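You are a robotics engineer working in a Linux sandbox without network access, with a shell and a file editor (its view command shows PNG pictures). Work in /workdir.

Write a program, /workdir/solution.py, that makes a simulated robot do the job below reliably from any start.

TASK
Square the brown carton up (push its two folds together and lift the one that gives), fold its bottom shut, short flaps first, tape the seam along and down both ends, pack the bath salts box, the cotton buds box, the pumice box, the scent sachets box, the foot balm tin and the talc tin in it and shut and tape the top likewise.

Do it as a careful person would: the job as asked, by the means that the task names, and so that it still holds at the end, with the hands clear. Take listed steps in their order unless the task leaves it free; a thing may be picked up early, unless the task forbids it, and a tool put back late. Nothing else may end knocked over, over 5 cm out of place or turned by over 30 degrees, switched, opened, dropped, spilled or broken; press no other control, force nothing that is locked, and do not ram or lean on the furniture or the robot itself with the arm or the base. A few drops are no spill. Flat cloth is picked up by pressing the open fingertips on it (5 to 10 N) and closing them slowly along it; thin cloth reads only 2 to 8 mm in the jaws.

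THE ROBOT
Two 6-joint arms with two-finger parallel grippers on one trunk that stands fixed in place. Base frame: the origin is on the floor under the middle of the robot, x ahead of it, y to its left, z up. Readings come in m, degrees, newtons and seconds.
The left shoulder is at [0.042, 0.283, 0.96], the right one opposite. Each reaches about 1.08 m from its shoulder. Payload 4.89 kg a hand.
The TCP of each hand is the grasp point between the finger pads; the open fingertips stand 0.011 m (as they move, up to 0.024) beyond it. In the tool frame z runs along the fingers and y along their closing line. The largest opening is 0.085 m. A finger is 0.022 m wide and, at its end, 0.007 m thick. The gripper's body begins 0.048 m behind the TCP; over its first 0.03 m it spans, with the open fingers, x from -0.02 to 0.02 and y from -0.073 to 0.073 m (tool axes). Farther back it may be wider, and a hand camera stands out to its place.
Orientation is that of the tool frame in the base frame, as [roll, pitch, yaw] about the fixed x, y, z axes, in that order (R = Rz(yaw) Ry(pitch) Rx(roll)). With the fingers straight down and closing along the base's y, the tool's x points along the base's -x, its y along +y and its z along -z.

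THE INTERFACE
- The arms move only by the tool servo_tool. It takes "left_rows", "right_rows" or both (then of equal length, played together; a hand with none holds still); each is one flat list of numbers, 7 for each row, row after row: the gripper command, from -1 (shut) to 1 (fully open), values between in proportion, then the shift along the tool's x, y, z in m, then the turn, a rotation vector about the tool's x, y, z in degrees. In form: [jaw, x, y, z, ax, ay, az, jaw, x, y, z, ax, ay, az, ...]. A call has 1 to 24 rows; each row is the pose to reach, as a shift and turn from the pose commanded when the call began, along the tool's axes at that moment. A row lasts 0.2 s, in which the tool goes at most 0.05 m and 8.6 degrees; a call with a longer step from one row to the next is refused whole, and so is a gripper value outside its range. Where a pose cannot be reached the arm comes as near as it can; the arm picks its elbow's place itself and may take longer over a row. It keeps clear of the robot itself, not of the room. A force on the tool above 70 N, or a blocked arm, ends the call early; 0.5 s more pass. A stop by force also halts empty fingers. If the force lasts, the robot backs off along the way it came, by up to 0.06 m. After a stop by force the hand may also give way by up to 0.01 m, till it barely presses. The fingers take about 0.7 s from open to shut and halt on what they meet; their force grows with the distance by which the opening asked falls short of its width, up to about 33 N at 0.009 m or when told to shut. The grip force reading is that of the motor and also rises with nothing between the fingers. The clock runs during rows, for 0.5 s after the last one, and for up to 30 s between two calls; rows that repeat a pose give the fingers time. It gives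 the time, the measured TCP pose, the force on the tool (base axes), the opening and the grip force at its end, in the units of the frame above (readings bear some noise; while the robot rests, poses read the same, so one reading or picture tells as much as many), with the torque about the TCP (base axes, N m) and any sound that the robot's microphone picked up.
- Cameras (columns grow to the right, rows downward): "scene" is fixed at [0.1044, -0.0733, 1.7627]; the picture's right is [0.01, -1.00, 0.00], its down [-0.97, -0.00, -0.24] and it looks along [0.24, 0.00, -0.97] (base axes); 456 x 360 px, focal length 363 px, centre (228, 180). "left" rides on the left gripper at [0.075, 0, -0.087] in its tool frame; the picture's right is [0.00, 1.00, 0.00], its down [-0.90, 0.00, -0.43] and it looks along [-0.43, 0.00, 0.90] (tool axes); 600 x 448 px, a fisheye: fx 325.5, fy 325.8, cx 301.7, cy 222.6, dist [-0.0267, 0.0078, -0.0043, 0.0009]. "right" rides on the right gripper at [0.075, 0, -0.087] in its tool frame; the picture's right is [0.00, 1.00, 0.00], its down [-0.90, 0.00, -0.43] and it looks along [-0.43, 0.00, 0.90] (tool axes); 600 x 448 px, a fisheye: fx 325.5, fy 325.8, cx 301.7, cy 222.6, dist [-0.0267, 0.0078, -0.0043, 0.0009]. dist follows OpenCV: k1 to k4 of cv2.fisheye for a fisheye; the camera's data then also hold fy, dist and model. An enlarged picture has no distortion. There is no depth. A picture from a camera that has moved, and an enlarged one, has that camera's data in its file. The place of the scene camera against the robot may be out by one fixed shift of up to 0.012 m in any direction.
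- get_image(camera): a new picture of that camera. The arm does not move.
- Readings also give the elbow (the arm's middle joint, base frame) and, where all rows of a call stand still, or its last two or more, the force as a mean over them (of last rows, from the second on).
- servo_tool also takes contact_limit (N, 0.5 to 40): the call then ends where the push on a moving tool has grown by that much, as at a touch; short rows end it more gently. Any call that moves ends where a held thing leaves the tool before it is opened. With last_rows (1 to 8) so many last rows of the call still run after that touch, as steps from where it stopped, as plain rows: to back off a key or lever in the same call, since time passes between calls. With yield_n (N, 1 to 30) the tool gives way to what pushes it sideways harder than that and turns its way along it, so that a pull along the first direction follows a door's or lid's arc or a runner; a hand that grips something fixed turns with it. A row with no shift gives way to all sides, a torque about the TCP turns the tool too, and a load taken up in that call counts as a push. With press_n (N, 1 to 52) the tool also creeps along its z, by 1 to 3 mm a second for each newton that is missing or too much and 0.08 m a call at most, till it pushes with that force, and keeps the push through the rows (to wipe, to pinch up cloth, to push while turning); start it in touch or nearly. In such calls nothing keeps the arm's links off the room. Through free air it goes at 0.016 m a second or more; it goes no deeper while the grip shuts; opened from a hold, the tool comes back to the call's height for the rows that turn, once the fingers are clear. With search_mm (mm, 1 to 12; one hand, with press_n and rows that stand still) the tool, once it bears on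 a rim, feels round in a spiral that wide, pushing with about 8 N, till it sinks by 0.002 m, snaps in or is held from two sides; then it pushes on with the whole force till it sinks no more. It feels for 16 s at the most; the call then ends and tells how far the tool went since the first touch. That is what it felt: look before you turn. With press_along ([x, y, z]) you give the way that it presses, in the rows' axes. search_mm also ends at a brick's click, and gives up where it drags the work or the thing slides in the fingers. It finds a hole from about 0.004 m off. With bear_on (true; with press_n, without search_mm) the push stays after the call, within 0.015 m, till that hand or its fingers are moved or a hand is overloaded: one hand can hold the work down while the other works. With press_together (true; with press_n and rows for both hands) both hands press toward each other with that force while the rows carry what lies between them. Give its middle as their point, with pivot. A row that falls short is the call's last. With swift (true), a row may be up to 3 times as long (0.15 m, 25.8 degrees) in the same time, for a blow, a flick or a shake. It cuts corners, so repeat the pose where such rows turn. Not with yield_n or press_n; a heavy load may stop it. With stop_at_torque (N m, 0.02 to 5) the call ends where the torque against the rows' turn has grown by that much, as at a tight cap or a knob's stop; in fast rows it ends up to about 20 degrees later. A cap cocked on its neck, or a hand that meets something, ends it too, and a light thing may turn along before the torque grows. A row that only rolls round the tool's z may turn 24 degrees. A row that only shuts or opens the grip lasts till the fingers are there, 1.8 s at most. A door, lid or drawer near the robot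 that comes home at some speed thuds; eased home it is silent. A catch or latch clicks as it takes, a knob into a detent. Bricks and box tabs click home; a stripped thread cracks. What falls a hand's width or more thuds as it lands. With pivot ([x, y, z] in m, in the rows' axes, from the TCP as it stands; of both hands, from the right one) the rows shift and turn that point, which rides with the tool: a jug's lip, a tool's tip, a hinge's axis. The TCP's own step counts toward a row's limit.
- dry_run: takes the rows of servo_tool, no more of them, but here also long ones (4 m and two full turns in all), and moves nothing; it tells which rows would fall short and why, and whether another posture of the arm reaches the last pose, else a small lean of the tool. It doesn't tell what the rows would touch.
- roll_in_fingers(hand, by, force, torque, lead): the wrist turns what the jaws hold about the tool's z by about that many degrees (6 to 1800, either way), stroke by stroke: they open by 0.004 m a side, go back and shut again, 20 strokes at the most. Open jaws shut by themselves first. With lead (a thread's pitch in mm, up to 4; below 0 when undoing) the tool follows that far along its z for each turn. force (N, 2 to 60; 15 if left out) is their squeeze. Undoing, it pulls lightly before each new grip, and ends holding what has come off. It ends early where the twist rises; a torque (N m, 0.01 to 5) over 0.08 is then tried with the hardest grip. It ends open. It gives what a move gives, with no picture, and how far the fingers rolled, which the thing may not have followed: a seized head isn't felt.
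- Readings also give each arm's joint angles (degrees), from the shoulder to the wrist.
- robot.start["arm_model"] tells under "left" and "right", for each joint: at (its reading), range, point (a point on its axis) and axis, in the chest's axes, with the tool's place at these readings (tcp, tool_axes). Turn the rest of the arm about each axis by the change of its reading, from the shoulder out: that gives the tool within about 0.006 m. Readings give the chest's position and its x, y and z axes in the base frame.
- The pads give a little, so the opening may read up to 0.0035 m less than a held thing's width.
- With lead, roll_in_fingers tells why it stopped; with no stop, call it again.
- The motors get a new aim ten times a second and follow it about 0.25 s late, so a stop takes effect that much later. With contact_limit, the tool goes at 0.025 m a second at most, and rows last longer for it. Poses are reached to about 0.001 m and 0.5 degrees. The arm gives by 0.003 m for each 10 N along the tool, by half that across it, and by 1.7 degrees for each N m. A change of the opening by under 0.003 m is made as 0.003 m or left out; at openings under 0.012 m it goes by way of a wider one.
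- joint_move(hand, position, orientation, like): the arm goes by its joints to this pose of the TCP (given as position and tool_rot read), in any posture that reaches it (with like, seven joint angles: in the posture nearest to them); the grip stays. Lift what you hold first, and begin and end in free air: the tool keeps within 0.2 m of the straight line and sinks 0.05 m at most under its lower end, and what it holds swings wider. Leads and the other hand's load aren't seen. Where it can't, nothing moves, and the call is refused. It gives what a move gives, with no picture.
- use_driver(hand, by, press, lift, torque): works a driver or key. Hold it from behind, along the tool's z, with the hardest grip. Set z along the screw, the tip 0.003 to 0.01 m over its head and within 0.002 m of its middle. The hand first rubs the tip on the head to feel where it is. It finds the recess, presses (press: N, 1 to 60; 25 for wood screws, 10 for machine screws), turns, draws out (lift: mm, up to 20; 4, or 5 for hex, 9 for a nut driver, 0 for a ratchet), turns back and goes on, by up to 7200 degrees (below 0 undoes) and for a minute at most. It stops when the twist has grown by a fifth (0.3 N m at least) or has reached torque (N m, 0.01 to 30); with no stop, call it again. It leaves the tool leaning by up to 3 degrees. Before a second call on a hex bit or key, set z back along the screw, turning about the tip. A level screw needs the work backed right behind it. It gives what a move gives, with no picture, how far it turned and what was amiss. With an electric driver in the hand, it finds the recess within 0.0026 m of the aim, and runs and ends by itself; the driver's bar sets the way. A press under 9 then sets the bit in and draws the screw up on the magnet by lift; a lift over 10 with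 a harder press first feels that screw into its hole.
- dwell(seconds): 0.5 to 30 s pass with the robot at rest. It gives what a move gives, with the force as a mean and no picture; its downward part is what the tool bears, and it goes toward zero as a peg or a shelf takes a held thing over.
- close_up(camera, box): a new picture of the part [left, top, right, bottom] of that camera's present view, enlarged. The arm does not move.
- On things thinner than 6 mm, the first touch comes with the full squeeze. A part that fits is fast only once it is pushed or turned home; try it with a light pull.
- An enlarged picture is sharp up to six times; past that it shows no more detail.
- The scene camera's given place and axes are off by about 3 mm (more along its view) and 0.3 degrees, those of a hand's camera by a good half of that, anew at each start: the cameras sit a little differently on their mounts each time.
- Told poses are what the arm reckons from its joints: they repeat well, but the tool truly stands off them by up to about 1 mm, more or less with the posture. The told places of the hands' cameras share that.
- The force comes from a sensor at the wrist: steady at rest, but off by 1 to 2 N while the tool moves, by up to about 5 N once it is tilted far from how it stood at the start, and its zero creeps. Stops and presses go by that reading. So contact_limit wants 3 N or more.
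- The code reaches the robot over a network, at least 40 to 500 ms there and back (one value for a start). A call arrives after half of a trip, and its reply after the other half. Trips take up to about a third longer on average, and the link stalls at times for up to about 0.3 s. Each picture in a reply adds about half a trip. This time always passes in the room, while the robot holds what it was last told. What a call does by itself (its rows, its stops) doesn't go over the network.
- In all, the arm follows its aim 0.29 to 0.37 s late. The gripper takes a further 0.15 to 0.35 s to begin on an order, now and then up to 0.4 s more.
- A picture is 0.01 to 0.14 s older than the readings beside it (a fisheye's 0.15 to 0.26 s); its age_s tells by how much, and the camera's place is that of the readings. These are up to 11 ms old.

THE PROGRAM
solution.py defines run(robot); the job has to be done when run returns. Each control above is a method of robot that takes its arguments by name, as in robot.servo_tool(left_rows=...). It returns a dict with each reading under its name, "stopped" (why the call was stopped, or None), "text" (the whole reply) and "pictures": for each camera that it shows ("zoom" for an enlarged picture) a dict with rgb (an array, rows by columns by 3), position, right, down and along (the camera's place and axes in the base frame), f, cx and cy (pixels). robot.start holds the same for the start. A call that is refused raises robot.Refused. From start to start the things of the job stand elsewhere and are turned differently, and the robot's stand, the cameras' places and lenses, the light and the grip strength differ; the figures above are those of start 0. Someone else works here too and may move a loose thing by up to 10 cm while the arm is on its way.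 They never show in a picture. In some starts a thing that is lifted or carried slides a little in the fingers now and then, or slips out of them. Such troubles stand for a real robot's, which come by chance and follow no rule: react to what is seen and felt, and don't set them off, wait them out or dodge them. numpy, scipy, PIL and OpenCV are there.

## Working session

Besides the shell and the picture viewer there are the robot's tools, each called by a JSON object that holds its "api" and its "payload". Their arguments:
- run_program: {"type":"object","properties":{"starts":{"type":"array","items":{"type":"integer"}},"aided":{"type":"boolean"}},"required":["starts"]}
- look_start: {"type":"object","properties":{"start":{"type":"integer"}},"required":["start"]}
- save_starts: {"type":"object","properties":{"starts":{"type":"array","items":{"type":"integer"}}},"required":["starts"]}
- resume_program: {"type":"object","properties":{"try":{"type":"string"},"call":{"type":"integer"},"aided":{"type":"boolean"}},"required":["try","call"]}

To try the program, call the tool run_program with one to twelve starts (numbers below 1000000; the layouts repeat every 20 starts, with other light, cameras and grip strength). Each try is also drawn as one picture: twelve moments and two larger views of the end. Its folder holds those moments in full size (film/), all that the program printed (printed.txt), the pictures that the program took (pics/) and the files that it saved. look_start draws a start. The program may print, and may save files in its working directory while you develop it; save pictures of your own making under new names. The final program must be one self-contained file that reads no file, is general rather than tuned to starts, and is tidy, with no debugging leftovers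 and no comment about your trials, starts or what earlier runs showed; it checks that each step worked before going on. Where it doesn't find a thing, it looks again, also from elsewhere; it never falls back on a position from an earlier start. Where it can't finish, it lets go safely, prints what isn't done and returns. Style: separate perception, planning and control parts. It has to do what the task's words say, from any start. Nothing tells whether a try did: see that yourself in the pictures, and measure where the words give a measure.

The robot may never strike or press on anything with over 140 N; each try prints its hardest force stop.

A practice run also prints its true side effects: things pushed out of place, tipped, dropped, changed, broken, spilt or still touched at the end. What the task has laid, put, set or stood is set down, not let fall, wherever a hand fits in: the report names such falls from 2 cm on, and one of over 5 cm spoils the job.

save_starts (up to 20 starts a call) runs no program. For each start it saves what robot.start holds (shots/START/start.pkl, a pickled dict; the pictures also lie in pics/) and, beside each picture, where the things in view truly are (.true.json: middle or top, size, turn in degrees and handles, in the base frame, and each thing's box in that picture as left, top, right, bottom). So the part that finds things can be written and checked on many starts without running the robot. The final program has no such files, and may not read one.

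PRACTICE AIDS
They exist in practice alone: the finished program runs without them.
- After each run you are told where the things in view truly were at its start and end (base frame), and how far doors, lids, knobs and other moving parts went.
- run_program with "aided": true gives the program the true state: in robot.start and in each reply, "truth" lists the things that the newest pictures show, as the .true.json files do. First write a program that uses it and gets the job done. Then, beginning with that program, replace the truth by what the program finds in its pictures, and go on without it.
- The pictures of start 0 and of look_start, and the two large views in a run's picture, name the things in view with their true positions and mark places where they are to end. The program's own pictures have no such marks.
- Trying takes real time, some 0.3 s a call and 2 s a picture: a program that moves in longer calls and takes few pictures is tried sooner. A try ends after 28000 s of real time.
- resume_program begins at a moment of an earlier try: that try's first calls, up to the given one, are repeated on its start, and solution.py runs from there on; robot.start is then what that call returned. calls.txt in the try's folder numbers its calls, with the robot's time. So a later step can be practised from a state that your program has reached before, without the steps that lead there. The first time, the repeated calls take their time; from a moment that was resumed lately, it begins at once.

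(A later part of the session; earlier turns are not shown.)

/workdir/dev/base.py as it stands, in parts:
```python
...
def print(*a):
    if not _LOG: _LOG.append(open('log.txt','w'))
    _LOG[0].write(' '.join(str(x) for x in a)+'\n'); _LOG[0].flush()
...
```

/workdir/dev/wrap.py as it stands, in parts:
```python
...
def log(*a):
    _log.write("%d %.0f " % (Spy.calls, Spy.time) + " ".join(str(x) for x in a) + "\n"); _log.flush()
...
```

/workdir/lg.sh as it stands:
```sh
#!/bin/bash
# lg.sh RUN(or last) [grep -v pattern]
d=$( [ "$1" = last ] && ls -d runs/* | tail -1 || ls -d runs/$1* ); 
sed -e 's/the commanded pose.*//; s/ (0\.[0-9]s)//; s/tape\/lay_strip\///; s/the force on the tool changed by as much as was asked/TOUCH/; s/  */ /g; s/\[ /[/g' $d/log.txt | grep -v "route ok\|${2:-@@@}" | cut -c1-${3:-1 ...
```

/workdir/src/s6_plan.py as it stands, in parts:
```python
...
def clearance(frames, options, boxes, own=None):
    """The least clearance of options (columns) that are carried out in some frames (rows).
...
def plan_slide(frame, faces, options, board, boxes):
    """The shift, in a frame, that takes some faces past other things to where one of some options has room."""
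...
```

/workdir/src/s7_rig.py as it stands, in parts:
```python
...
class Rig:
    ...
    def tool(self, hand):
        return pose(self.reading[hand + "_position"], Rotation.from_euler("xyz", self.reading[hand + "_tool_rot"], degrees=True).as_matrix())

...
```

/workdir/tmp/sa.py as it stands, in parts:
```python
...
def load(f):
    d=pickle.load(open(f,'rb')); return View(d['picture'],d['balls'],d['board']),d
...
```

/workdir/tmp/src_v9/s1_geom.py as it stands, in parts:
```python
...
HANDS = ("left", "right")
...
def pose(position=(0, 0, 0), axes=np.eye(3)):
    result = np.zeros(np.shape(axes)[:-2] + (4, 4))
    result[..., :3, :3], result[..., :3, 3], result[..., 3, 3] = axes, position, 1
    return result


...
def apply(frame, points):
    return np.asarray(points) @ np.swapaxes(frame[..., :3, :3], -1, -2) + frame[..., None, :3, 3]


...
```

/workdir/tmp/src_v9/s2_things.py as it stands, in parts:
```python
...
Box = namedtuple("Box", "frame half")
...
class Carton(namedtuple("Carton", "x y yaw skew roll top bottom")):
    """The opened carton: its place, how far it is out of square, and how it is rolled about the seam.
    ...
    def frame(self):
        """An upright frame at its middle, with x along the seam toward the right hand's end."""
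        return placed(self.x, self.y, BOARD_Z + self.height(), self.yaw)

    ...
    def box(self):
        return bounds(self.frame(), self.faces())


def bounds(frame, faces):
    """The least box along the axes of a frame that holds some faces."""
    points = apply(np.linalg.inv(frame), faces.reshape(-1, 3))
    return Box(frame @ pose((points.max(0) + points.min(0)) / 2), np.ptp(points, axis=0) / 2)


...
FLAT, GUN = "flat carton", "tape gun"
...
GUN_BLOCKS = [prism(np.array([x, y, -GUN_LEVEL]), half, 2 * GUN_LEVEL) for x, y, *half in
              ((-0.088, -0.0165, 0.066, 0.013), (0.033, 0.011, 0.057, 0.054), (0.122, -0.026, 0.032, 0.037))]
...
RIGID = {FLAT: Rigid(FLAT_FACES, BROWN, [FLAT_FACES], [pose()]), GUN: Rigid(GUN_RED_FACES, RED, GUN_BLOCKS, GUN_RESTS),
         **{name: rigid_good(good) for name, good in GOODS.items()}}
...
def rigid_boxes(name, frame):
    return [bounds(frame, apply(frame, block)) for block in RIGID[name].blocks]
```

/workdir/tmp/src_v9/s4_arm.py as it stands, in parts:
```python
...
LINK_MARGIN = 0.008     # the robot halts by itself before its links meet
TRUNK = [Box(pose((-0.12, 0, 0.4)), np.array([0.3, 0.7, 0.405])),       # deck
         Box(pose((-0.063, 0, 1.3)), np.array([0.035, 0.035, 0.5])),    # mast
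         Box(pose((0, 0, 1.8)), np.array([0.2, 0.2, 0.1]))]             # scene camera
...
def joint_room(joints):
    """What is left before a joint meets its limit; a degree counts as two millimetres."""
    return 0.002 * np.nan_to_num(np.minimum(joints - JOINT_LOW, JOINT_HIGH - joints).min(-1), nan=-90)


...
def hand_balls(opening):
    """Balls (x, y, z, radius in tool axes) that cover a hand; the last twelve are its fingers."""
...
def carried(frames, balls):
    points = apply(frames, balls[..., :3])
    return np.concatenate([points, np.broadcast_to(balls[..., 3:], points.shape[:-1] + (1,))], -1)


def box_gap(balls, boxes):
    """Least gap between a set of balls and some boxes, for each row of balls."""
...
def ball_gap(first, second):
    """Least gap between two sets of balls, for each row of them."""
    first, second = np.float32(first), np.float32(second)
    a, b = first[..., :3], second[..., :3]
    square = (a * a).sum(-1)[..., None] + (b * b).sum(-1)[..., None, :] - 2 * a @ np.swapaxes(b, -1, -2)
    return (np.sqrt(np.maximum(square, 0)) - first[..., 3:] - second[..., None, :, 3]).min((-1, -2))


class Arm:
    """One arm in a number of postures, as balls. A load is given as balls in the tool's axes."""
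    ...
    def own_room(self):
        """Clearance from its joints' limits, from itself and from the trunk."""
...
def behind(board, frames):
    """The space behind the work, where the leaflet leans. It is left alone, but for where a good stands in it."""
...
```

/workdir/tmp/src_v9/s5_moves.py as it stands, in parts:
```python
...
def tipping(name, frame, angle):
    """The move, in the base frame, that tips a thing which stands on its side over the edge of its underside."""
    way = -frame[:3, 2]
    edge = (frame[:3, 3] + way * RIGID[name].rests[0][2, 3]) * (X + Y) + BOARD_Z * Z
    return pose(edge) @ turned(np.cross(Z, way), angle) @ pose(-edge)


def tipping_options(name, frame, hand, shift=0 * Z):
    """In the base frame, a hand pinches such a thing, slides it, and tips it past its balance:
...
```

```bash
cd /workdir && cat src/s5_moves.py
```

```text
# ======================================================================================
# Planning: the hand poses of each step, in the frame of the thing worked on
# ======================================================================================

Key = namedtuple("Key", "tool opening")

# One way to do a step. phases is a list of lists of rows; a row gives a Key for one hand or both.
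# bends tells for each hand which way its wrist is bent, load what the left hand holds.
Option = namedtuple("Option", "phases bends style load", defaults=(None, None))
UNBENT = {"left": 1, "right": 1}


def fingertips(point, back, camera_side, opening):
    """The hand with the middle of its fingertips at point, its wrist toward back."""
    z = -unit(back)
    x = unit(camera_side - z * (camera_side @ z))
    return Key(pose(point - z * finger_length(opening), np.column_stack([x, np.cross(z, x), z])), opening)


def leaning(out, angle):
    """The upright leant toward a level direction, and that direction dipped by as much."""
    return Z * cos(angle) + out * sin(angle), out * cos(angle) - Z * sin(angle)


def moved(key, shift=0 * Z, opening=None):
    return Key(pose(shift) @ key.tool, key.opening if opening is None else opening)


def raised(row, height):
    return {hand: moved(key, height * Z) for hand, key in row.items()}


def within(frame, rows):
    return [{hand: Key(frame @ key.tool, key.opening) for hand, key in row.items()} for row in rows]


# ---- The flat carton

CREASE = np.array([HALF_WIDTH - HALF_LENGTH, 0, CARD])      # between the two lower panels

# The angles of the long and the short lower panel to the board, and the squeeze on each fold.
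# The creases spring back, so the carton is bent well past square.
SQUARING = stages((0, 2, 0, 0.0035), (4, 10, 0, 0.003), (6, 22, 0, 0.001), (4, 30, 5, 0.001), (5, 33, 20, 0.001),
                  (7, 35, 40, 0.001), (4, 38, 52, 0.001), (6, 42, 68, 0.001), (6, 45, 85, 0.001), (2, 46, 89, 0.001))
LOWERING = stages((0, 46, 89, 0.001), (7, 38, 70, 0.001), (9, 20, 70, 0.001), (7, 6, 72, 0.001), (2, 3, 66, 0))
# A half-opened carton gives too easily to be lifted by its fold, so it stays on the board.
RIGHTING, RELAXING = stages((0, 0.3, 15, 0.002), (14, 0.3, 86, 0.002)), stages((0, 0.3, 86, 0.002), (4, 0.3, 66, 0))


def squaring_option(hands, opened=0):
    """The first hand takes the fold that gives: ready, beside, push, lift, lower, leave.

    opened is the angle at which the short panels already stand.
    """
    def row(long_angle, short_angle, squeeze):
        short_angle = max(short_angle, opened)
        giving = CREASE + 2 * HALF_LENGTH * (X * cos(long_angle) + Z * sin(long_angle))
        other = CREASE + 2 * HALF_WIDTH * (Z * sin(short_angle) - X * cos(short_angle))
        outward = unit(giving - other) * (CARD * sin((long_angle + short_angle) / 2) - squeeze)
        keys = []
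        for fold, end, angle, below in ((giving + outward, X, short_angle, 0.0025),
                                        (other - outward, -X, long_angle, 0.0015 + 0.01 * sin(opened))):
            back, out = leaning(end, max(0.0, angle - 70))
            keys.append(fingertips(fold + 0.011 * out - below * back, back, out, 0.051))
        return dict(zip(hands, keys))

    lift, lower = (SQUARING, LOWERING) if opened < 15 else (RIGHTING, RELAXING)
    touching, lowered = row(0.3, 0, 0), row(*lower[-1])
    beside = {hand: moved(touching[hand], 0.011 * end) for hand, end in zip(hands, (X, -X))}
    leave = [{hand: moved(lowered[hand], (out, 0, up)) for hand, (out, up) in zip(hands, shifts)}
             for shifts in (((0.015, 0), (-0.04, 0)), ((0.015, 0.06), (-0.06, 0.01)), ((0.015, 0.15), (-0.06, 0.06)))]
    return Option([[raised(beside, 0.06)], [beside], [row(0.3, 0, SQUARING[0][2])],
                   [row(*values) for values in lift], [row(*values) for values in lower], leave], UNBENT)


def shoving_option(hand, opened):
    """A hand pushes a half-opened carton away from what lies at the fold that gives: ready, beside, push, leave."""
    wall = CREASE + 2 * HALF_LENGTH * X + HALF_WIDTH * (Z * sin(opened) - X * cos(opened))
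    key = fingertips(wall + (0.011 + CARD) * X, Z, X, 0.051)
    return Option([[{hand: moved(key, (x, 0, z))}] for x, z in ((0.01, 0.09), (0.01, 0), (-0.055, 0), (-0.045, 0.09))], {hand: 1})


# ---- Carrying and turning the carton

def carrying(start, end, share, lift=0.0):
    """The carton's frame on its way between two resting places, which may lie a quarter roll apart."""
    first, last, roll = start.frame(), end.frame(), end.roll - start.roll
    frame = blend(first, last, share)
    if roll:
        frame[2, 3] = BOARD_Z + start.height() * cos(90 * share) + end.height() * sin(90 * share)
    return pose(lift * Z) @ frame @ turned(X, roll * share)


Clasp = namedtuple("Clasp", "roll lean camera bend")


def clasp(hand, style, gap):
    """A hand's fingertips on the middle of its end wall, in the carton's frame."""
    out = -SIDE[hand] * X
    back, under = (turned(X, style.roll)[:3, :3] @ way for way in leaning(out, style.lean))
    return fingertips(out * (HALF_LENGTH + CARD + gap) + 0.011 * under, back, style.camera * under, 0.055)


def clasp_option(styles, roll=0):
    """In the frame of a carton that has been rolled since it was clasped: ready, beside, in touch."""
    def row(gap):
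        return within(turned(X, roll), [{hand: clasp(hand, style, gap) for hand, style in styles.items()}])[0]

    return Option([[raised(row(0.035), 0.05)], [row(0.03)], [row(0)]], {hand: style.bend for hand, style in styles.items()}, styles)


def carry_option(start, end, styles, squeeze=0.0025, count=2):
    """In the base frame: ready, beside, clasp, carry in a number of rows, set down, let go, leave."""
    def at(share, lift=0.0):
        return within(carrying(start, end, share, lift), [{hand: clasp(hand, style, -squeeze) for hand, style in styles.items()}])

    first, last = clasp_option(styles), clasp_option(styles, end.roll - start.roll)
    carry = [at(share, 0.006)[0] for share in np.linspace(0, 1, count + 1)]
    return first._replace(phases=[within(start.frame(), phase) for phase in first.phases[:2]] + [at(0), carry, at(1)]
                          + [within(end.frame(), phase) for phase in last.phases[1::-1]])


def clasp_styles(carton, roll, hand):
    """The ways in which a hand can clasp the carton, clear of its flaps, to roll it by some angle."""
    walls = carried(np.linalg.inv(carton.frame()), surface(carton.faces()))
    styles = [Clasp(tilt - roll / 2, lean, camera, bend) for bend in (1, -1) for tilt in (0, -15, 15, -30, 30, -45, 45)
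              for lean, camera in ((38, 1), (48, -1), (28, 1), (55, 1), (65, -1))]
    return [style for style in styles if ball_gap(carried(clasp(hand, style, 0).tool, hand_balls(0.055)[:-12]), walls) > 0.006]


# ---- The flaps. These poses are given in the carton's mouth frame.

def flap_axes(out, angle):
    """The direction from a flap's crease to its edge, and that of its outer face."""
    return leaning(out, -angle)


def short_flaps_option(skew, deepest):
    """Both hands square the carton by its short flaps and fold them: ready, beside, fold, leave."""
    def row(angle, gap=0.0, turn=0.0):
        keys = {}
        for hand in HANDS:
            end = -SIDE[hand] * X
            out = turned(Z, turn)[:3, :3] @ end
            (along, normal), (back, side) = flap_axes(out, angle), leaning(out, 25)
            point = end * HALF_LENGTH - SHORT_DROP * Z + 0.062 * along + normal * (CARD / 2 + gap + 0.011 * abs(side @ normal))
            keys[hand] = fingertips(point, back, side, 0.0595)
        return keys

    fold = stages((0, 0, 0.01, skew), (2, 0, 0, skew), (3, 3, 0, skew), (4, 6, 0, 0), (round(deepest / 5), deepest, 0, 0))
    leave = [row(angle) for angle in np.arange(deepest, 55, -10)] + [raised(row(55, 0.01), 0.06)]
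    return Option([[raised(row(0, 0.025, skew), 0.05)], [row(0, 0.025, skew)], [row(*values) for values in fold], leave], UNBENT)


def long_flaps_option(pincher, first, keep_camera, push_camera, bend):
    """One hand keeps the short flaps down while the other folds a long flap by its end; the first
    then pushes the second long flap and presses both: ready, keep, pinch, fold, cross over, push,
    let go, press, leave. Its fingers barely span the short flaps, so they catch one after the other.
    """
    keeper, end = OTHER[pincher], -SIDE[pincher] * X

    def keep(height, shift=0.0, lean=0):
        point = -0.022 * first * Y + height * Z - shift * end
        return {keeper: fingertips(point, leaning(-end, lean)[0], keep_camera * Y, MOST_OPEN)}

    def pinch(angle, away=0.0, opening=0.0):
        along, normal = flap_axes(first * Y, angle)
        back = along * cos(60) + end * sin(60)
        centre = first * HALF_WIDTH * Y + normal * CARD / 2 + 0.061 * along + 0.103 * end + away * back
        return {pincher: fingertips(centre - finger_length(opening) * back, back, end, opening)}

    def push(angle, gap=0.0, up=0.0):
        along, normal = flap_axes(-first * Y, angle)
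        point = -first * (HALF_WIDTH - 0.02) * Y + 0.055 * along + normal * (CARD + gap) + up * Z - 0.01 * end
        return {keeper: fingertips(point, Z, push_camera * X, 0.04)}

    above, over = keep(0.1)[keeper], push(0, 0.015, 0.045)[keeper]
    cross = [{keeper: Key(blend(above.tool, over.tool, share), over.opening)} for share in (0.5, 1)]
    return Option([
        [{**keep(0.1, 0.007, 16), **pinch(0, 0.07, 0.04)}],
        [{**keep(0.06, 0.007, 16), **pinch(0, 0, 0.04)}, keep(0.028, 0.007, 16), keep(0.026, -0.006, 16), keep(0.012, -0.004), keep(-0.007)],
        [pinch(0)],
        [pinch(angle) for angle in range(5, 71, 5)],
        [keep(0.1)] + cross + [push(0, 0.015)],
        [push(0, 0.007)] + [push(angle) for angle in range(0, 71, 5)],
        [pinch(70, 0, 0.013)] * 3 + [pinch(70, 0.07, 0.013)],
        [push(angle) for angle in (75, 80, 85, 88, 90)],
        [push(90, 0, 0.08)]], {pincher: bend, keeper: 1}, (pincher, keeper))


LONG_FLAPS_OPTIONS = [long_flaps_option(*style) for style in product(HANDS, *[(1, -1)] * 4)]


# ---- The tape. Strokes run from the right hand's end to the left hand's; these poses are given in
# the mouth frame turned round, so that x runs with the stroke.

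STROKE = turned(Z, 180)
STROKE_BEND, GUN_TIP = -1, 65
WALL_AT, TOP_AT = HALF_LENGTH + CARD + ROLLER_RADIUS, CARD + ROLLER_RADIUS    # the roller's middle in touch
LEG, WALL_TOP, TOP_START, HAND_OVER, TOP_END = 0.056, -0.014, -0.099, -0.055, 0.107
START_SLOPE, TOP_SLOPE, LATE_SLOPE, END_SLOPE = 48, 63, 75, 159
GIVE_ALONG, GIVE_ACROSS = 0.0003, 0.002    # m/N at the roller, along and across its line to the grip
GUN_BALLS = np.array([(x, GUN_GRIP[1], 0, 0.017) for x in np.linspace(-0.14, -0.04, 5)]
                     + [(*(GUN_ROLL + 0.028 * (X * cos(a) + Y * sin(a))), 0.032) for a in range(0, 360, 60)]
                     + [(0.1, -0.03, 0, 0.03), (0.128, -0.04, 0, 0.029)])

# The roller's way: along, height, slope. Round a corner it goes clear, as it would catch in the creases.
FIRST_WALL = [(-WALL_AT, height, START_SLOPE) for height in (-LEG - 0.003, 0.005 - LEG, -0.028, -0.005)]
FIRST_CORNER = stages((0, -WALL_AT - 0.004, -0.003, START_SLOPE), (2, -WALL_AT - 0.003, 0.012, 54), (2, 0.005 - WALL_AT, 0.021, 60),
                      (2, TOP_START, TOP_AT + 0.007, TOP_SLOPE))
EARLY_SEAM = stages((0, TOP_START, TOP_AT, TOP_SLOPE), (2, HAND_OVER, TOP_AT, TOP_SLOPE))
LATE_SEAM = stages((0, HAND_OVER, TOP_AT, TOP_SLOPE), (6, 0.092, TOP_AT, 74), (1, TOP_END, TOP_AT, LATE_SLOPE))
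SECOND_CORNER = stages((0, 0.109, TOP_AT + 0.004, 78), (4, 0.121, TOP_AT + 0.002, 105), (4, WALL_AT + 0.006, 0.005, 130),
                       (4, WALL_AT + 0.006, WALL_TOP, END_SLOPE))
SECOND_WALL = stages((0, WALL_AT, WALL_TOP, END_SLOPE), (2, WALL_AT, -LEG, END_SLOPE))
TEARING = stages((0, WALL_AT + 0.005, -LEG, END_SLOPE), (4, WALL_AT + 0.03, -LEG, 135), (5, WALL_AT + 0.08, 0.03, 125))


def gun_in_hand(lean):
    """The gun's frame in the axes of a hand that took its handle, leaning toward the handle's end."""
    back, side = leaning(-X, lean)
    return np.linalg.inv(fingertips(GUN_GRIP - finger_length(0) * back, back, side, 0).tool)


def gun_hand_space(frame):
    return Box(frame @ pose(GUN_GRIP + (-0.03, 0, 0.1)), np.array([0.085, 0.072, 0.13]))


def gun_options(in_hand, frame):
    """For a gun that rests in a frame, given in that frame: ready, at the handle, tipped, lifted.

    The pads cannot hold the gun level by its handle, so it is tipped on its rim before it leaves the board.
    """
    def row(opening, height=0.0, share=0.0, yaw=0, back=0.0):
        tipped = placed(*(GUN_GRIP - share * back * X), share * yaw) @ turned(X, -share * GUN_TIP) @ pose(-GUN_GRIP)
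        height += max(0.0, -GUN_LEVEL - apply(tipped, [GUN_RIM])[0, 2])
        return {"left": Key(pose(height * Z) @ tipped @ np.linalg.inv(in_hand), opening)}

    if upright(frame):
        ways = (0, 0), (25, 0), (25, 0.06), (50, 0), (50, 0.06), (25, 0.11), (50, 0.09), (70, 0.06), (50, 0.15), (-40, 0), (100, 0), (-80, 0)
        ends = [[[row(0.0, 0.0, share, *way) for share in np.linspace(0, 1, 16)], [row(0.0, 0.07, 1, *way)]] for way in ways]
    else:
        ends = [[[row(0.0)], [{"left": moved(row(0.0)["left"], 0.07 * frame[2, :3])}]]]
    return [Option([[row(0.055, 0.07)], [row(0.055)], *end], {"left": bend}, None, carried(in_hand, GUN_BALLS))
            for bend in (1, -1) for end in ends]


def gun_axes(slope):
    """slope is the angle by which the gun points below the direction of the stroke."""
    return np.column_stack([X * cos(slope) - Z * sin(slope), -X * sin(slope) - Z * cos(slope), Y])


def rolling(in_hand, along, height, slope, push=0 * Z):
    """The left hand with the gun's roller at a place on the seam's plane, pushing with a force."""
    gun = pose(X * along + Z * height, gun_axes(slope)) @ pose(-GUN_ROLLER)
    return {"left": Key(pose(gun_give(slope) @ push) @ gun @ np.linalg.inv(in_hand), 0.0)}


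def gun_give(slope):
    """How far the hand must go past the touch for each newton of push."""
    lever = gun_axes(slope) @ unit(GUN_ROLLER - GUN_GRIP)
    return GIVE_ACROSS * np.eye(3) + (GIVE_ALONG - GIVE_ACROSS) * np.outer(lever, lever)


def holding(along, across, heading, lean, camera, opening):
    """The right hand with the lowest edges of its fingertips on the shut flaps."""
    back, side = leaning(X * cos(heading) + Y * sin(heading), lean)
    return fingertips(np.array([along, across, CARD]) - 0.011 * side, back, camera * side, opening)


def taping_parts(in_hand):
    """Options for the gun's whole way, for the hand that holds both flaps down at first, and for
    the hand that holds the carton from beside the tape once that keeps them shut.
    """
    def gun(*places):
        return [rolling(in_hand, *place) for place in places]

    def helped(keys, rows):
        clear = [key for key in keys if box_gap(carried(key.tool, hand_balls(key.opening)[:-12]), [shut]) > 0.008]
        return [Option([[{**rows[0], "right": moved(key, 0.07 * Z)}], [{"right": moved(key, -0.007 * Z)}]] + [[row] for row in rows[1:]],
                       {"left": STROKE_BEND, "right": bend}, key, load) for key in clear for bend in (1, -1)]

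    load, shut = carried(in_hand, GUN_BALLS), Box(pose(-0.1 * Z), np.array([HALF_LENGTH + CARD, HALF_WIDTH + CARD, 0.1 + CARD]))
    before = gun((-WALL_AT - 0.03, -LEG, START_SLOPE), *FIRST_CORNER[::2], EARLY_SEAM[-1])
    after = before[-1:] + gun(LATE_SEAM[3], *SECOND_CORNER[::4], TEARING[0], TEARING[-1])
    holders = [holding(along + 0.04 * sin(heading), 0, heading, lean, camera, 0.082)
               for heading, along, lean, camera in product((0, -25, -45, -126), (0.06, 0.096), (0, 20, 35, 45), (1, -1))]
    braces = [holding(along, -0.067, heading, lean, camera, 0.013)
              for along, heading, lean, camera in product((-0.04, 0.03), (-60, -90, -120), (35, 50, 65), (1, -1))]
    return ([Option([[row] for row in before + after], {"left": STROKE_BEND}, None, load)],
            helped(holders, before), helped(braces, after))


# ---- The goods

HOVER = 0.01        # from this height a thing is set down by touch
Slot = namedtuple("Slot", "side place entry level")


def good_balls(name):
    length, width, height = GOODS[name].size
    return np.array([(x * (length - height) / 2, y * (width - height) / 2, height / 2, 0.7 * height) for x in (1, -1) for y in (1, -1)])


def good_grip(name, lean, camera):
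    """A hand round a good's width, in the good's frame."""
    _, width, height = GOODS[name].size
    back, side = leaning(X, lean)
    return fingertips((height - 0.022 + 0.007 * abs(sin(lean))) * Z, back, camera * side, width)


def pick_option(hand, grip, yaw, spare):
    """In the good's frame, with the fingers wider than it by spare: ready, round it, lifted."""
    key = Key(turned(Z, yaw) @ grip.tool, grip.opening + spare)
    return Option([[{hand: moved(key, height * Z)}] for height in (0.07, 0, 0.07)], {hand: 1}, grip)


def slot(name, packed):
    """Where a good goes after those packed so far.

    The first two stacks stand against the end walls, and the way in keeps off these.
    """
    order = list(dict.fromkeys(GOODS[each].stack for each in (*packed, name)))
    lengths = [max(good.size[0] for good in GOODS.values() if good.stack == stack) for stack in order]
    index = order.index(GOODS[name].stack)
    side = (-1, 1, 0)[index]
    place = side * (HALF_LENGTH - lengths[index] / 2) if side else (lengths[0] - lengths[1]) / 2
    level = sum(GOODS[each].size[2] for each in packed if GOODS[each].stack == GOODS[name].stack)
    return Slot(side, place, place - side * (0.015 if len(order) < 3 else 0.006), CARD - HALF_HEIGHT + level)


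def place_options(name, hand, packed):
    """In the carton's frame: ready, low, over its place, leave."""
    walls = [Box(pose(side * (half + 0.05) * axis + FLAP / 2 * Z), (0.15, 0.15, HALF_HEIGHT + FLAP / 2) - 0.1 * axis)
             for side in (1, -1) for half, axis in ((HALF_LENGTH - 0.002, X), (HALF_WIDTH, Y))]
    _, place, entry, level = slot(name, packed)
    low, top = level + HOVER, HALF_HEIGHT + FLAP + 0.03
    options = []
    for lean, camera in product(range(-36, 37, 12), (1, -1)):
        grip = good_grip(name, lean, camera)
        keys = [moved(grip, (x, 0, z)) for x, z in ((entry, top), (entry, low), (place, low), (place, top))]
        way = np.linspace(keys[3].tool, moved(keys[2], -HOVER * Z).tool, 6)
        if box_gap(carried(way, hand_balls(0.055)), walls).min() > 0.004:
            options.append(Option([[{hand: key}] for key in keys], {hand: 1}, grip))
    return options


# ---- Sliding things, and setting right those that have fallen

def drag_options(name, shift):
    """In the frame of the flat carton or of the gun, a hand pressed on it slides it: ready, touch, slide, leave."""
    point, options = CREASE + 2 * CARD * Z if name == FLAT else GUN_HUB, []
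    for hand, lean, way in product(HANDS, (0, 30), (X, -X, Y, -Y)):
        back, side = leaning(way, lean)
        start = fingertips(point + 0.011 * sin(lean) * Z, back, side, 0.051)
        keys = moved(start, 0.04 * Z), start, moved(start, shift), moved(start, shift + 0.04 * Z)
        options.append(Option([[{hand: key}] for key in keys], {hand: 1}))
    return options


def tipping(name, frame, angle):
    """The move, in the base frame, that tips a thing which stands on its side over the edge of its underside."""
    way = -frame[:3, 2]
    edge = (frame[:3, 3] + way * RIGID[name].rests[0][2, 3]) * (X + Y) + BOARD_Z * Z
    return pose(edge) @ turned(np.cross(Z, way), angle) @ pose(-edge)


def tipping_options(name, frame, hand, shift=0 * Z):
    """In the base frame, a hand pinches such a thing, slides it, and tips it past its balance:
    ready, round it, pinch, slide and tip, let go, leave.
    """
    width = 2 * HANDLE_HALF[2] if name == GUN else GOODS[name].size[2]
    point = apply(frame, [HANDLE])[0] - 0.008 * Z if name == GUN else apply(frame, [width / 2 * Z])[0]
    options = []
    for bend, lean, camera in product((1, -1), (0, 25, -25), (1, -1)):
        back, side = leaning(np.cross(Z, frame[:3, 2]), lean)
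        pinch = fingertips(point, back, camera * side, 0.0 if name == GUN else width - 0.004)
        wide = moved(pinch, opening=width + 0.025)
        tip = [Key(pose(shift) @ tipping(name, frame, angle) @ pinch.tool, pinch.opening) for angle in range(0, 49, 6)]
        loose = moved(tip[-1], opening=width + 0.012)
        phases = [moved(wide, 0.08 * back)], [wide], [pinch], tip, [loose], [moved(loose, -0.07 * loose.tool[:3, 2])]
        options.append(Option([[{hand: key} for key in phase] for phase in phases], {hand: bend}))
    return options
```

```bash
cd /workdir && ./lg.sh 054_start63 "@@@" 200 | sed -n '/^14[0-9] /,/^19[3-9] /p'; cat tmp/g3.py
```

```text
141 364 go l z1007 e1.0 F[-0.9 -0.6 -2.2] T[4. 2.1 0.6] o22.0 g32
142 366 land/go l z1007 e1.2 F[-1. -0.7 -2.2] T[4. 2. 0.9] o22.0 g32
143 368 press/go l z1011 e1.4 F[1.4 4.7 -1.8] T[8.8 -0.2 0.3] o22.3 g32
144 370 press/go l z990 e1.1 F[1.3 4.2 -1.9] T[8.2 0. 0.2] o22.3 g32
145 372 press/go l z969 e1.0 F[0.7 4.5 -1.7] T[8.1 0.6 -0.3] o22.3 g32
146 377 MSG heard: snap
146 377 go l z1123 e0.5 F[-0.5 -0.4 -2. ] T[3.4 2.5 0.1] o22.3 g32
147 380 back_off r z990 e11.9 F[0.6 -0.4 0.6] T[0. 0.3 0. ] o18.0 g0
148 380 gauge du -0.0 dw 0.0 
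150 387 MSG stopped in row 11 (left hand): the held thing left the tool; 
150 387 SETBACK <run_path>.Setback: stopped in row 11 (left hand): the held thing left the tool; 
151 389 empty_hands/let_go/grip l z1011 e0.1 F[1.2 -1. -0.5] T[-0.6 0.2 -1.7] o84.8 g0
154 393 find_carton sup 0.68 merit 1.97 [512.5 240.1] yaw -106.0 skew 0.0 roll 180 [0 0] [90 90] moved [-0.9 -7.6] | 
154 393 find_carton sup 0.65 merit 1.77 [513.4 239. ] yaw -106.1 skew 0.0 roll 180 [0 0] [85 48] moved [-0. -8.8] | 
154 393 search sup 0.31 merit -0.04 up 1.00 tape gun [571.4 483.6] 32.0
159 405 near sup 0.05 tape gun [494.3 467.7] 0.4
159 405 search sup 0.85 merit 0.93 up 0.00 tape gun [560.6 494.2] 48.1 (2.1s)
159 405 plan_carry 41 [486.2 196.1] -100 roll 180 [[0, 48, -1, 1], [0, 38, 1, 1]] (2.5s)
162 420 ight/make_gun_room/make_way/carry/come_beside l z879 e0.2 F[1.8 -0.7 -0.8] T[-0.6 1.8 -2.6] o54.7 g0 r z883 e0.4 F[0.8 -0.7 -0.2] T[0.8 1.1 1.1] o55.3 g0
165 420 find_carton sup 0.75 merit 2.66 [513.7 237.8] yaw -104.8 skew 0.0 roll 180 [0 0] [90 90] moved [1.2 -2.3] | 
165 420 find_carton sup 0.75 merit 2.64 [513.8 237.8] yaw -104.9 skew 0.0 roll 180 [0 0] [90 90] moved [1.3 -2.3] | 
166 424 set_right/make_gun_room/make_way/carry l z880 e2.6 F[1.5 10.7 -0.7] T[-0.6 1.3 -5.4] o56.0 g3 r z883 e3.0 F[0.6 -10.9 -0.4] T[0.4 0.8 -2.7] o56.0 g3
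167 426 set_right/make_gun_room/make_way/carry l z879 e3.2 F[1.3 12.9 -0.7] T[-0.4 1.1 -6. ] o56.0 g4 r z883 e3.7 F[0.7 -12.7 -0.2] T[0.1 0.8 -3.2] o56.3 g4
168 428 MSG stopped in row 6 (right hand): the held thing left the tool; 
169 429 set_right/make_gun_room/make_way/carry l z886 e3.8 F[0.1 12.7 -1.5] T[-0.3 1.7 -6.7] o56.0 g4 r z889 e3.2 F[2.4 -13.1 -0.8] T[-0.7 1.1 -3.5] o56.3 g3
170 430 set_right/make_gun_room/make_way/carry l z879 e3.4 F[0.2 11.8 -0.7] T[1.3 1.3 -6.9] o56.0 g4 r z883 e3.3 F[2.7 -13. -0.7] T[-1. 1.7 -3.2] o56.3 g4
171 432 set_right/make_gun_room/make_way/carry l z879 e0.6 F[1.1 -0.7 -1.1] T[-0.6 1. -1.8] o54.7 g0 r z883 e0.6 F[1. -0.2 -0.1] T[0.4 1.3 1.1] o55.3 g0
172 433 set_right/make_gun_room/make_way/carry l z929 e0.8 F[1.7 -0.7 -0.9] T[-0.5 1.7 -2.5] o54.7 g0 r z932 e0.7 F[1.2 0.2 -0.5] T[0.2 1.4 1. ] o55.3 g0
175 436 find_carton sup 0.55 merit 1.55 [483.5 194.3] yaw -100.4 skew 0.0 roll 180 [0 0] [90 90] moved [-2.7 -1.8] | 
175 436 find_carton sup 0.54 merit 1.43 [483.5 194.3] yaw -100.3 skew 0.0 roll 180 [0 0] [90 90] moved [-29. -45.8] | 
179 443 find_carton sup 0.82 merit 4.68 [484.7 195.7] yaw -100.5 skew 0.0 roll 180 [0 0] [90 90] moved [-1.4 -0.5] | 
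179 443 find_carton sup 0.82 merit 4.62 [484.8 195.7] yaw -100.4 skew 0.0 roll 180 [0 0] [90 90] moved [-27.7 -44.4] | 
182 459 MSG stopped in row 8 (left hand): TOUCH; 
182 459 set_right/tip_over l z814 e0.0 F[1. -0.3 -0.6] T[-0.1 1.3 -0.9] o59.2 g0
182 459 SETBACK <run_path>.Setback: something is in the way at the tape gun ['set_right', 'tip_over']
183 462 get_clear/get_clear/back_off l z910 e0.2 F[0.4 0.2 -0.4] T[-0.7 0.5 -0.4] o64.1 g0
186 467 find_carton sup 0.86 merit 3.90 [488.1 194.5] yaw -98.6 skew 0.0 roll 180 [0 0] [90 90] moved [3.4 -1.2] | 
190 476 near sup 0.91 tape gun [562. 491.3] 48.1
190 476 search sup 0.91 merit 1.41 up 0.00 tape gun [561.9 491.3] 48.1 (2.3s)
192 489 MSG stopped in row 8 (left hand): TOUCH; 
192 489 set_right/tip_over l z814 e0.0 F[0.3 -0.3 0. ] T[0.2 0.3 -0.5] o59.2 g0
192 489 SETBACK <run_path>.Setback: something is in the way at the tape gun ['set_right', 'tip_over']
193 492 get_clear/get_clear/back_off l z910 e1.2 F[0.1 0. -0.8] T[-0.4 0.3 -0.4] o64.1 g0
import sys,pickle,numpy as np,cv2
fs=sys.argv[1:]
ims=[]
for f in fs:
    d=pickle.load(open('runs/'+f+'.pkl','rb')); im=np.ascontiguousarray(d['picture']['rgb'][:,:,::-1])
    cv2.putText(im,f,(5,15),0,0.5,(0,255,255),1); ims.append(im)
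while len(ims)%3: ims.append(0*ims[0])
cv2.imwrite('tmp/m2.png',np.vstack([np.hstack(ims[i:i+3]) for i in range(0,len(ims),3)]))
```

```bash
cd /workdir && ls runs/054_start63/ | tr '\n' ' ' | cut -c1-1500; python3 tmp/g3.py 054_start63/v0157 054_start63/v0159 054_start63/v0188 054_start63/v0190 054_start63/v0185 054_start63/v0186
```

```text
calls.txt film film.png log.txt pics printed.txt solution.py state1.pkl state2.pkl state3.pkl state4.pkl state5.pkl state6.pkl v0003.pkl v0005.pkl v0006.pkl v0008.pkl v0009.pkl v0011.pkl v0012.pkl v0022.pkl v0023.pkl v0028.pkl v0035.pkl v0036.pkl v0041.pkl v0042.pkl v0043.pkl v0054.pkl v0055.pkl v0059.pkl v0060.pkl v0061.pkl v0066.pkl v0067.pkl v0069.pkl v0070.pkl v0071.pkl v0082.pkl v0083.pkl v0085.pkl v0087.pkl v0089.pkl v0092.pkl v0095.pkl v0097.pkl v0099.pkl v0103.pkl v0109.pkl v0110.pkl v0111.pkl v0112.pkl v0139.pkl v0148.pkl v0153.pkl v0154.pkl v0157.pkl v0159.pkl v0163.pkl v0164.pkl v0165.pkl v0174.pkl v0175.pkl v0178.pkl v0179.pkl v0185.pkl v0186.pkl v0188.pkl v0190.pkl v0195.pkl v0196.pkl v0198.pkl v0200.pkl v0205.pkl v0207.pkl v0212.pkl v0213.pkl v0215.pkl v0217.pkl v0222.pkl v0223.pkl v0225.pkl v0227.pkl v0232.pkl v0233.pkl v0235.pkl v0237.pkl 
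```

View /workdir/tmp/m2.png

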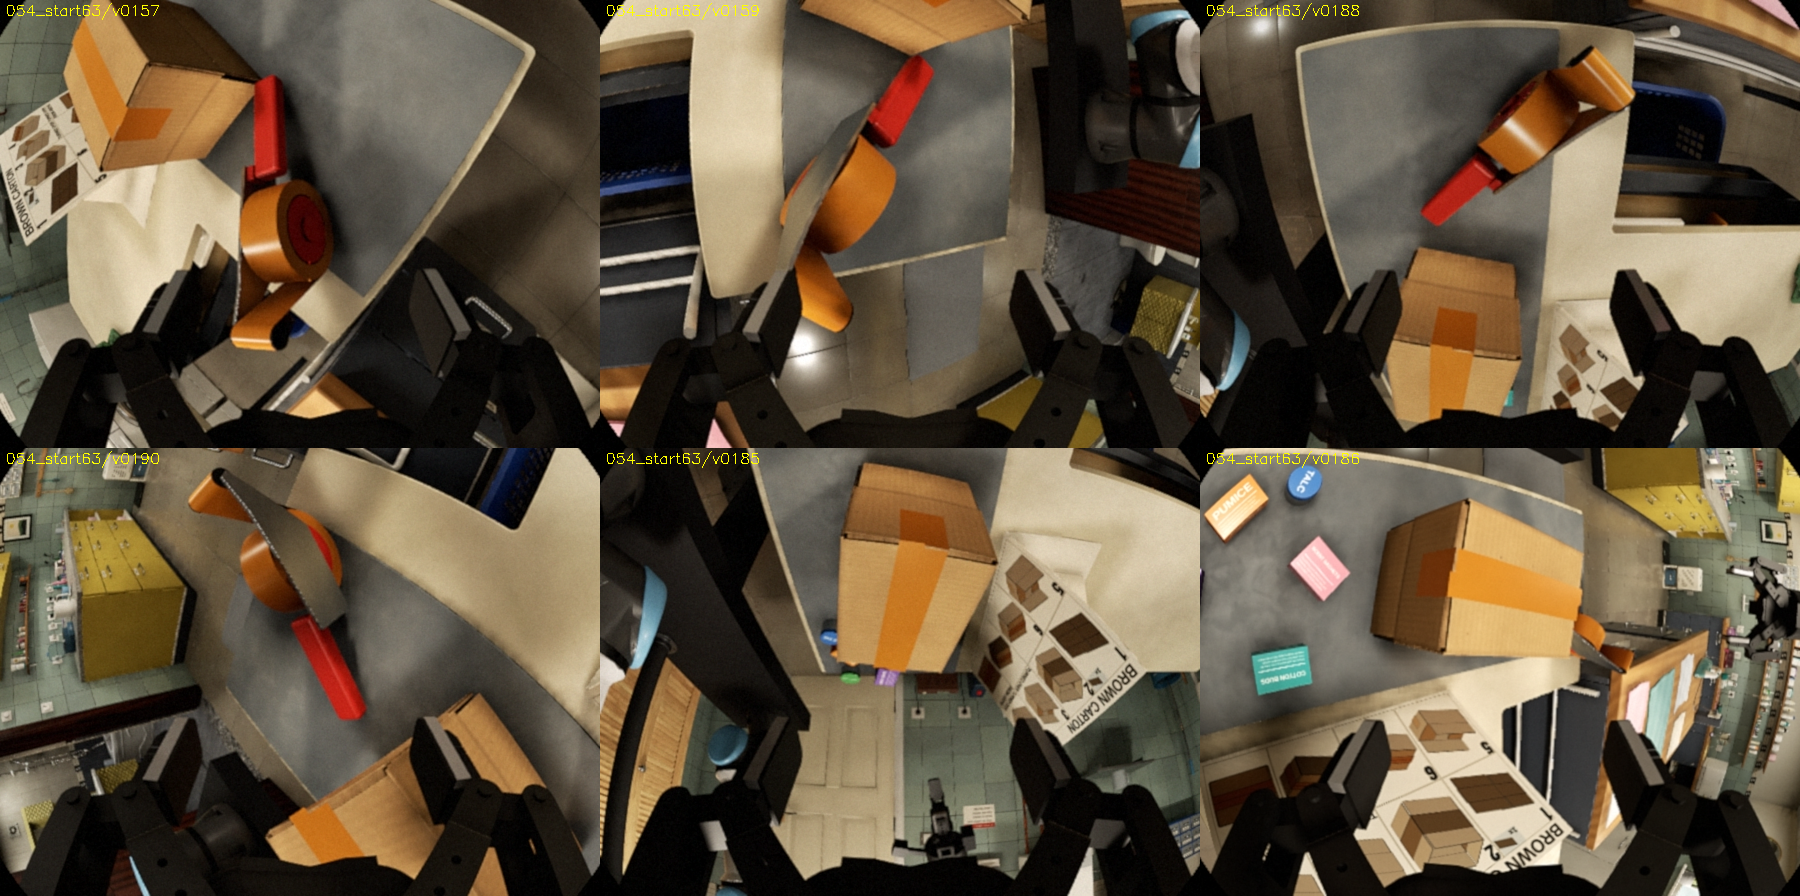

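```bash
cd /workdir && cat > tmp/t63.py <<'E'
import pickle,sys,glob,numpy as np
exec(''.join(open(f).read() for f in sorted(glob.glob('src/s[1-8]_*.py'))))
np.set_printoptions(precision=3,suppress=True,linewidth=200)
d=pickle.load(open('runs/054_start63/v0195.pkl','rb'))
board=d['board']; frames=d['frames']; carton=Carton(*d['carton']); frame=frames[GUN]
print(frame, np.linalg.inv(board)@frame)
boxes=behind(board,[])+[b for n,f in frames.items() if n!=GUN for b in rigid_boxes(n,f)]+[carton.box()]
hand='left'
landed = apply(tipping(GUN, frame, 90) @ frame, np.concatenate(RIGID[GUN].blocks))
shift = plan_slide(pose(), landed, tipping_options(GUN, frame, hand), board, boxes)
print(shift)
opts=tipping_options(GUN,frame,hand,shift)
room=clearance([pose()],opts,boxes)[0]
own=[Box(frame@bounds(pose(),b).frame,bounds(pose(),b).half) for b in GUN_BLOCKS]
for o,r,st in zip(opts,room,product((1, -1), (0, 25, -25), (1, -1))):
    k=o.phases[1][0][hand]
    balls=carried(k.tool,hand_balls(round(k.opening,3)))
    print(st,round(r,4),k.tool[:3,3],[round(float(box_gap(balls,[b])),4) for b in own])
E
python3 tmp/t63.py; grep -A0 "^18[12] " runs/054_start63/calls.txt | cut -c1-400
```

```text
[[ 0.625  0.234 -0.744  0.562]
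 [ 0.697  0.261  0.668  0.491]
 [ 0.35  -0.937  0.     0.796]
 [ 0.     0.     0.     1.   ]] [[ 0.625  0.234 -0.744  0.106]
 [ 0.697  0.261  0.668  0.295]
 [ 0.35  -0.937  0.     0.048]
 [ 0.     0.     0.     1.   ]]
[-0.12 -0.01 -0.  ]
(1, 0, 1) -0.0065 [0.502 0.425 0.796] [-0.0005, 0.0419, 0.0939]
(1, 0, -1) -0.0065 [0.502 0.425 0.796] [-0.0005, 0.0327, 0.0514]
(1, 25, 1) -0.003 [0.495 0.417 0.794] [-0.0005, 0.0585, 0.148]
(1, 25, -1) -0.0241 [0.495 0.417 0.794] [-0.0005, 0.0585, 0.1142]
(1, -25, 1) -0.0229 [0.509 0.432 0.794] [-0.0005, 0.0025, 0.0409]
(1, -25, -1) 0.016 [0.509 0.432 0.794] [-0.0005, -0.0255, 0.0171]
(-1, 0, 1) -0.4066 [0.502 0.425 0.796] [-0.0005, 0.0419, 0.0939]
(-1, 0, -1) -0.4066 [0.502 0.425 0.796] [-0.0005, 0.0327, 0.0514]
(-1, 25, 1) -0.0257 [0.495 0.417 0.794] [-0.0005, 0.0585, 0.148]
(-1, 25, -1) -0.0257 [0.495 0.417 0.794] [-0.0005, 0.0585, 0.1142]
(-1, -25, 1) -0.4189 [0.509 0.432 0.794] [-0.0005, 0.0025, 0.0409]
(-1, -25, -1) -0.4189 [0.509 0.432 0.794] [-0.0005, -0.0255, 0.0171]
181 456.0 s servo_tool
182 459.4 s servo_tool
```

```bash
cd /workdir && cat > tmp/t54.py <<'E'
import pickle,sys,glob,numpy as np
exec(''.join(open(f).read() for f in sorted(glob.glob('src/s[1-8]_*.py'))))
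np.set_printoptions(precision=3,suppress=True,linewidth=200)
for q in ([54.1,30.3,95.8,-0.9,-151.7,127.],[53.8,28.2,94.2,-6.5,-147.6,125.2],[54.1,33,97,4.7,-156.7,130.2]):
    a=Arm('right',np.array([q]),0.055)
    print(q,a.own_room(), joint_room(a.joints), ball_gap(a.end,a.links[:,:35])+LINK_MARGIN, ball_gap(a.links[:,35:],a.links[:,:13]), box_gap(a.balls[:,17:],TRUNK), ball_gap(a.wide,a.links[:,:35])+LINK_MARGIN, box_gap(a.wide,[a.hull]),box_gap(a.links[:,35:],[a.hull]))
    for nm,lo,hi in (('wrist1',35,41),('wrist2',41,46),('wrist3',46,50),('fore',21,35)):
        print('  ',nm,ball_gap(a.end,a.links[:,lo:hi])+LINK_MARGIN, ball_gap(a.wide,a.links[:,lo:hi])+LINK_MARGIN, ball_gap(a.links[:,46:],a.links[:,lo:hi])+2*LINK_MARGIN)
    d=np.linalg.norm(a.end[0,:,None,:3]-a.links[0,None,:41,:3],axis=-1)-a.end[0,:,None,3]-a.links[0,None,:41,3]+LINK_MARGIN
    print(np.unravel_index(d.argmin(),d.shape),d.min())
E
python3 tmp/t54.py; grep -h "robot's body" runs/*/log.txt | wc -l;  grep -l "robot's body" runs/*/log.txt; ./lg.sh 054_start54 | sed -n '/^15[5-9] /,/^162 /p' | cut -c1-200
```

```text
[54.1, 30.3, 95.8, -0.9, -151.7, 127.0] [0.027] [0.033] [0.027] [0.264] [0.094] [0.022] [0.301] [0.248]
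   wrist1 [0.02] [0.016] [0.018]
   wrist2 [0.003] [0.003] [-0.07]
   wrist3 [-0.058] [-0.058] [-0.082]
   fore [0.027] [0.022] [0.048]
(np.int64(11), np.int64(35)) 0.01990730985781261
[53.8, 28.2, 94.2, -6.5, -147.6, 125.2] [0.034] [0.041] [0.034] [0.258] [0.099] [0.029] [0.301] [0.241]
   wrist1 [0.027] [0.023] [0.018]
   wrist2 [0.003] [0.003] [-0.07]
   wrist3 [-0.058] [-0.058] [-0.082]
   fore [0.034] [0.029] [0.05]
(np.int64(17), np.int64(35)) 0.02704786506842525
[54.1, 33, 97, 4.7, -156.7, 130.2] [0.021] [0.023] [0.021] [0.271] [0.09] [0.016] [0.3] [0.256]
   wrist1 [0.012] [0.008] [0.018]
   wrist2 [0.003] [0.003] [-0.07]
   wrist3 [-0.058] [-0.058] [-0.082]
   fore [0.021] [0.016] [0.045]
(np.int64(11), np.int64(35)) 0.011505776695953103
31
runs/021_start5/log.txt
runs/043_start7/log.txt
runs/044_start7/log.txt
runs/045_start1/log.txt
runs/045_start8/log.txt
runs/046_start1/log.txt
runs/046_start4/log.txt
runs/046_start8/log.txt
runs/047_start1/log.txt
runs/047_start4/log.txt
runs/047_start8/log.txt
runs/054_start54/log.txt
158 436 MSG right hand out of reach, approached as far as the arm can: row 15 (row 15: the arm would meet the robot's body; short by 0.012 m and 7.0 degrees)
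158 436 joints [-12.9 38.2 85.4 78.2 27.9 -25.8 52.4 31.9 96.5 -0.6 -151.7 127.8]
158 436 route OFF crossing ['right'] [-0.1 0.2 -0.2 -0.8 -0.2 -0.8 -2.1 -1.9 0.7 -3.9 5.6 -3.5]
159 437 MSG right hand out of reach, approached as far as the arm can: row 1 (row 1: the arm would meet the robot's body; short by 0.01 m and 7.0 degrees)
159 437 joints [-12.7 38.2 85.3 79. 28.2 -24.8 52.4 32. 96.5 -0.6 -151.6 127.8]
159 437 route OFF crossing [] [0.1 0.2 -0.3 0. 0.1 0.2 -2.1 -1.8 0.7 -3.9 5.7 -3.5]
160 438 MSG right hand out of reach, approached as far as the arm can: row 1 (row 1: the arm would meet the robot's body; short by 0.01 m and 7.0 degrees)
160 438 joints [-12.8 38. 85.6 79. 28.2 -24.9 52.4 32. 96.5 -0.6 -151.6 127.8]
160 438 route OFF crossing [] [-0. -0. -0. 0. 0.1 0.1 -2.1 -1.8 0.7 -3.9 5.7 -3.5]
161 439 MSG right hand out of reach, approached as far as the arm can: row 1 (row 1: the arm would meet the robot's body; short by 0.01 m and 7.0 degrees)
161 439 joints [-12.7 38. 85.5 79.1 28.2 -24.8 52.4 32. 96.5 -0.6 -151.6 127.8]
161 439 route OFF crossing [] [0.1 -0. -0.1 0.1 0.1 0.2 -2.1 -1.8 0.7 -3.9 5.7 -3.5]
162 440 MSG right hand out of reach, approached as far as the arm can: row 1 (row 1: the arm would meet the robot's body; short by 0.01 m and 7.0 degrees)
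```

```bash
cd /workdir && cat > tmp/t54b.py <<'E'
import pickle,sys,glob,numpy as np
exec(''.join(open(f).read() for f in sorted(glob.glob('src/s[1-8]_*.py'))))
np.set_printoptions(precision=3,suppress=True,linewidth=200)
for f in sorted(glob.glob('runs/*/log.txt')):
    L=open(f).read().split('\n'); seen=set()
    for i,l in enumerate(L):
        if "robot's body" in l:
            h='left' if 'left hand out' in l else 'right'
            j=[x for x in L[i+1:i+3] if 'joints' in x]
            if not j: print(f,l[:150], '|', L[i+1][:150]); continue
            q=np.array(re.findall(r'-?\d+\.\d*',j[0].split('[')[1]),float).reshape(2,6)[HANDS.index(h)]
            key=tuple(np.round(q/5))
            if key in seen: continue
            seen.add(key)
            a=Arm(h,q[None],0.085)
            print(f,h,q,a.own_room(),'fore',ball_gap(a.wide,a.links[:,21:35])+LINK_MARGIN,'w1',ball_gap(a.wide,a.links[:,35:41])+LINK_MARGIN)
E
python3 tmp/t54b.py; grep -h "out of reach" runs/05*/log.txt | sed 's/.*(row [0-9]*: //; s/;.*//' | sort | uniq -c
```

```text
runs/021_start5/log.txt   MSG left hand out of reach, approached as far as the arm can: row 3 (row 3: the arm would meet the robot's body; short by 0.004 m and 0.0 degrees) | STOP short
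runs/043_start7/log.txt right [  46.8   57.5   62.3  110.7  146.8 -108.4] [0.031] fore [0.031] w1 [0.027]
runs/044_start7/log.txt right [  46.9   57.5   62.3  111.1  146.7 -109. ] [0.031] fore [0.031] w1 [0.027]
runs/045_start1/log.txt left [ -13.9    0.3  112.8  121.5  146.9 -103.8] [0.032] fore [0.032] w1 [0.029]
runs/045_start8/log.txt left [ -14.5   -0.3  113.3  122.6  147.2 -103.4] [0.031] fore [0.031] w1 [0.028]
runs/046_start1/log.txt left [ -14.     0.3  113.1  122.3  147.  -104.1] [0.032] fore [0.032] w1 [0.029]
runs/046_start4/log.txt left [ -12.5   12.2   97.9  119.2  147.2 -103.5] [0.031] fore [0.031] w1 [0.028]
runs/046_start8/log.txt left [ -14.2    0.1  113.   122.2  147.1 -103.8] [0.031] fore [0.031] w1 [0.028]
runs/047_start1/log.txt left [ -14.3    0.1  113.   122.2  146.9 -103.8] [0.032] fore [0.032] w1 [0.029]
runs/047_start4/log.txt left [ -12.1   12.1   98.   119.1  147.3 -103.9] [0.031] fore [0.031] w1 [0.028]
runs/047_start8/log.txt left [ -14.3    0.2  112.8  121.8  147.1 -103.6] [0.032] fore [0.032] w1 [0.029]
runs/054_start54/log.txt right [  52.4   31.9   96.5   -0.6 -151.7  127.8] [0.022] fore [0.022] w1 [0.016]
runs/054_start54/log.txt right [  53.9   28.2   94.5   -5.9 -147.6  125.3] [0.029] fore [0.029] w1 [0.023]
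runs/054_start54/log.txt right [  54.1   30.2   95.8   -0.9 -151.8  127. ] [0.022] fore [0.022] w1 [0.016]
runs/054_start54/log.txt right [  53.9   28.    94.7   -5.7 -147.4  124.8] [0.029] fore [0.029] w1 [0.023]
runs/054_start54/log.txt right [  54.    30.4   95.7   -1.  -151.7  127.6] [0.022] fore [0.022] w1 [0.016]
      5 the arm can't take that pose from this posture
     20 the arm would meet the robot's body
```

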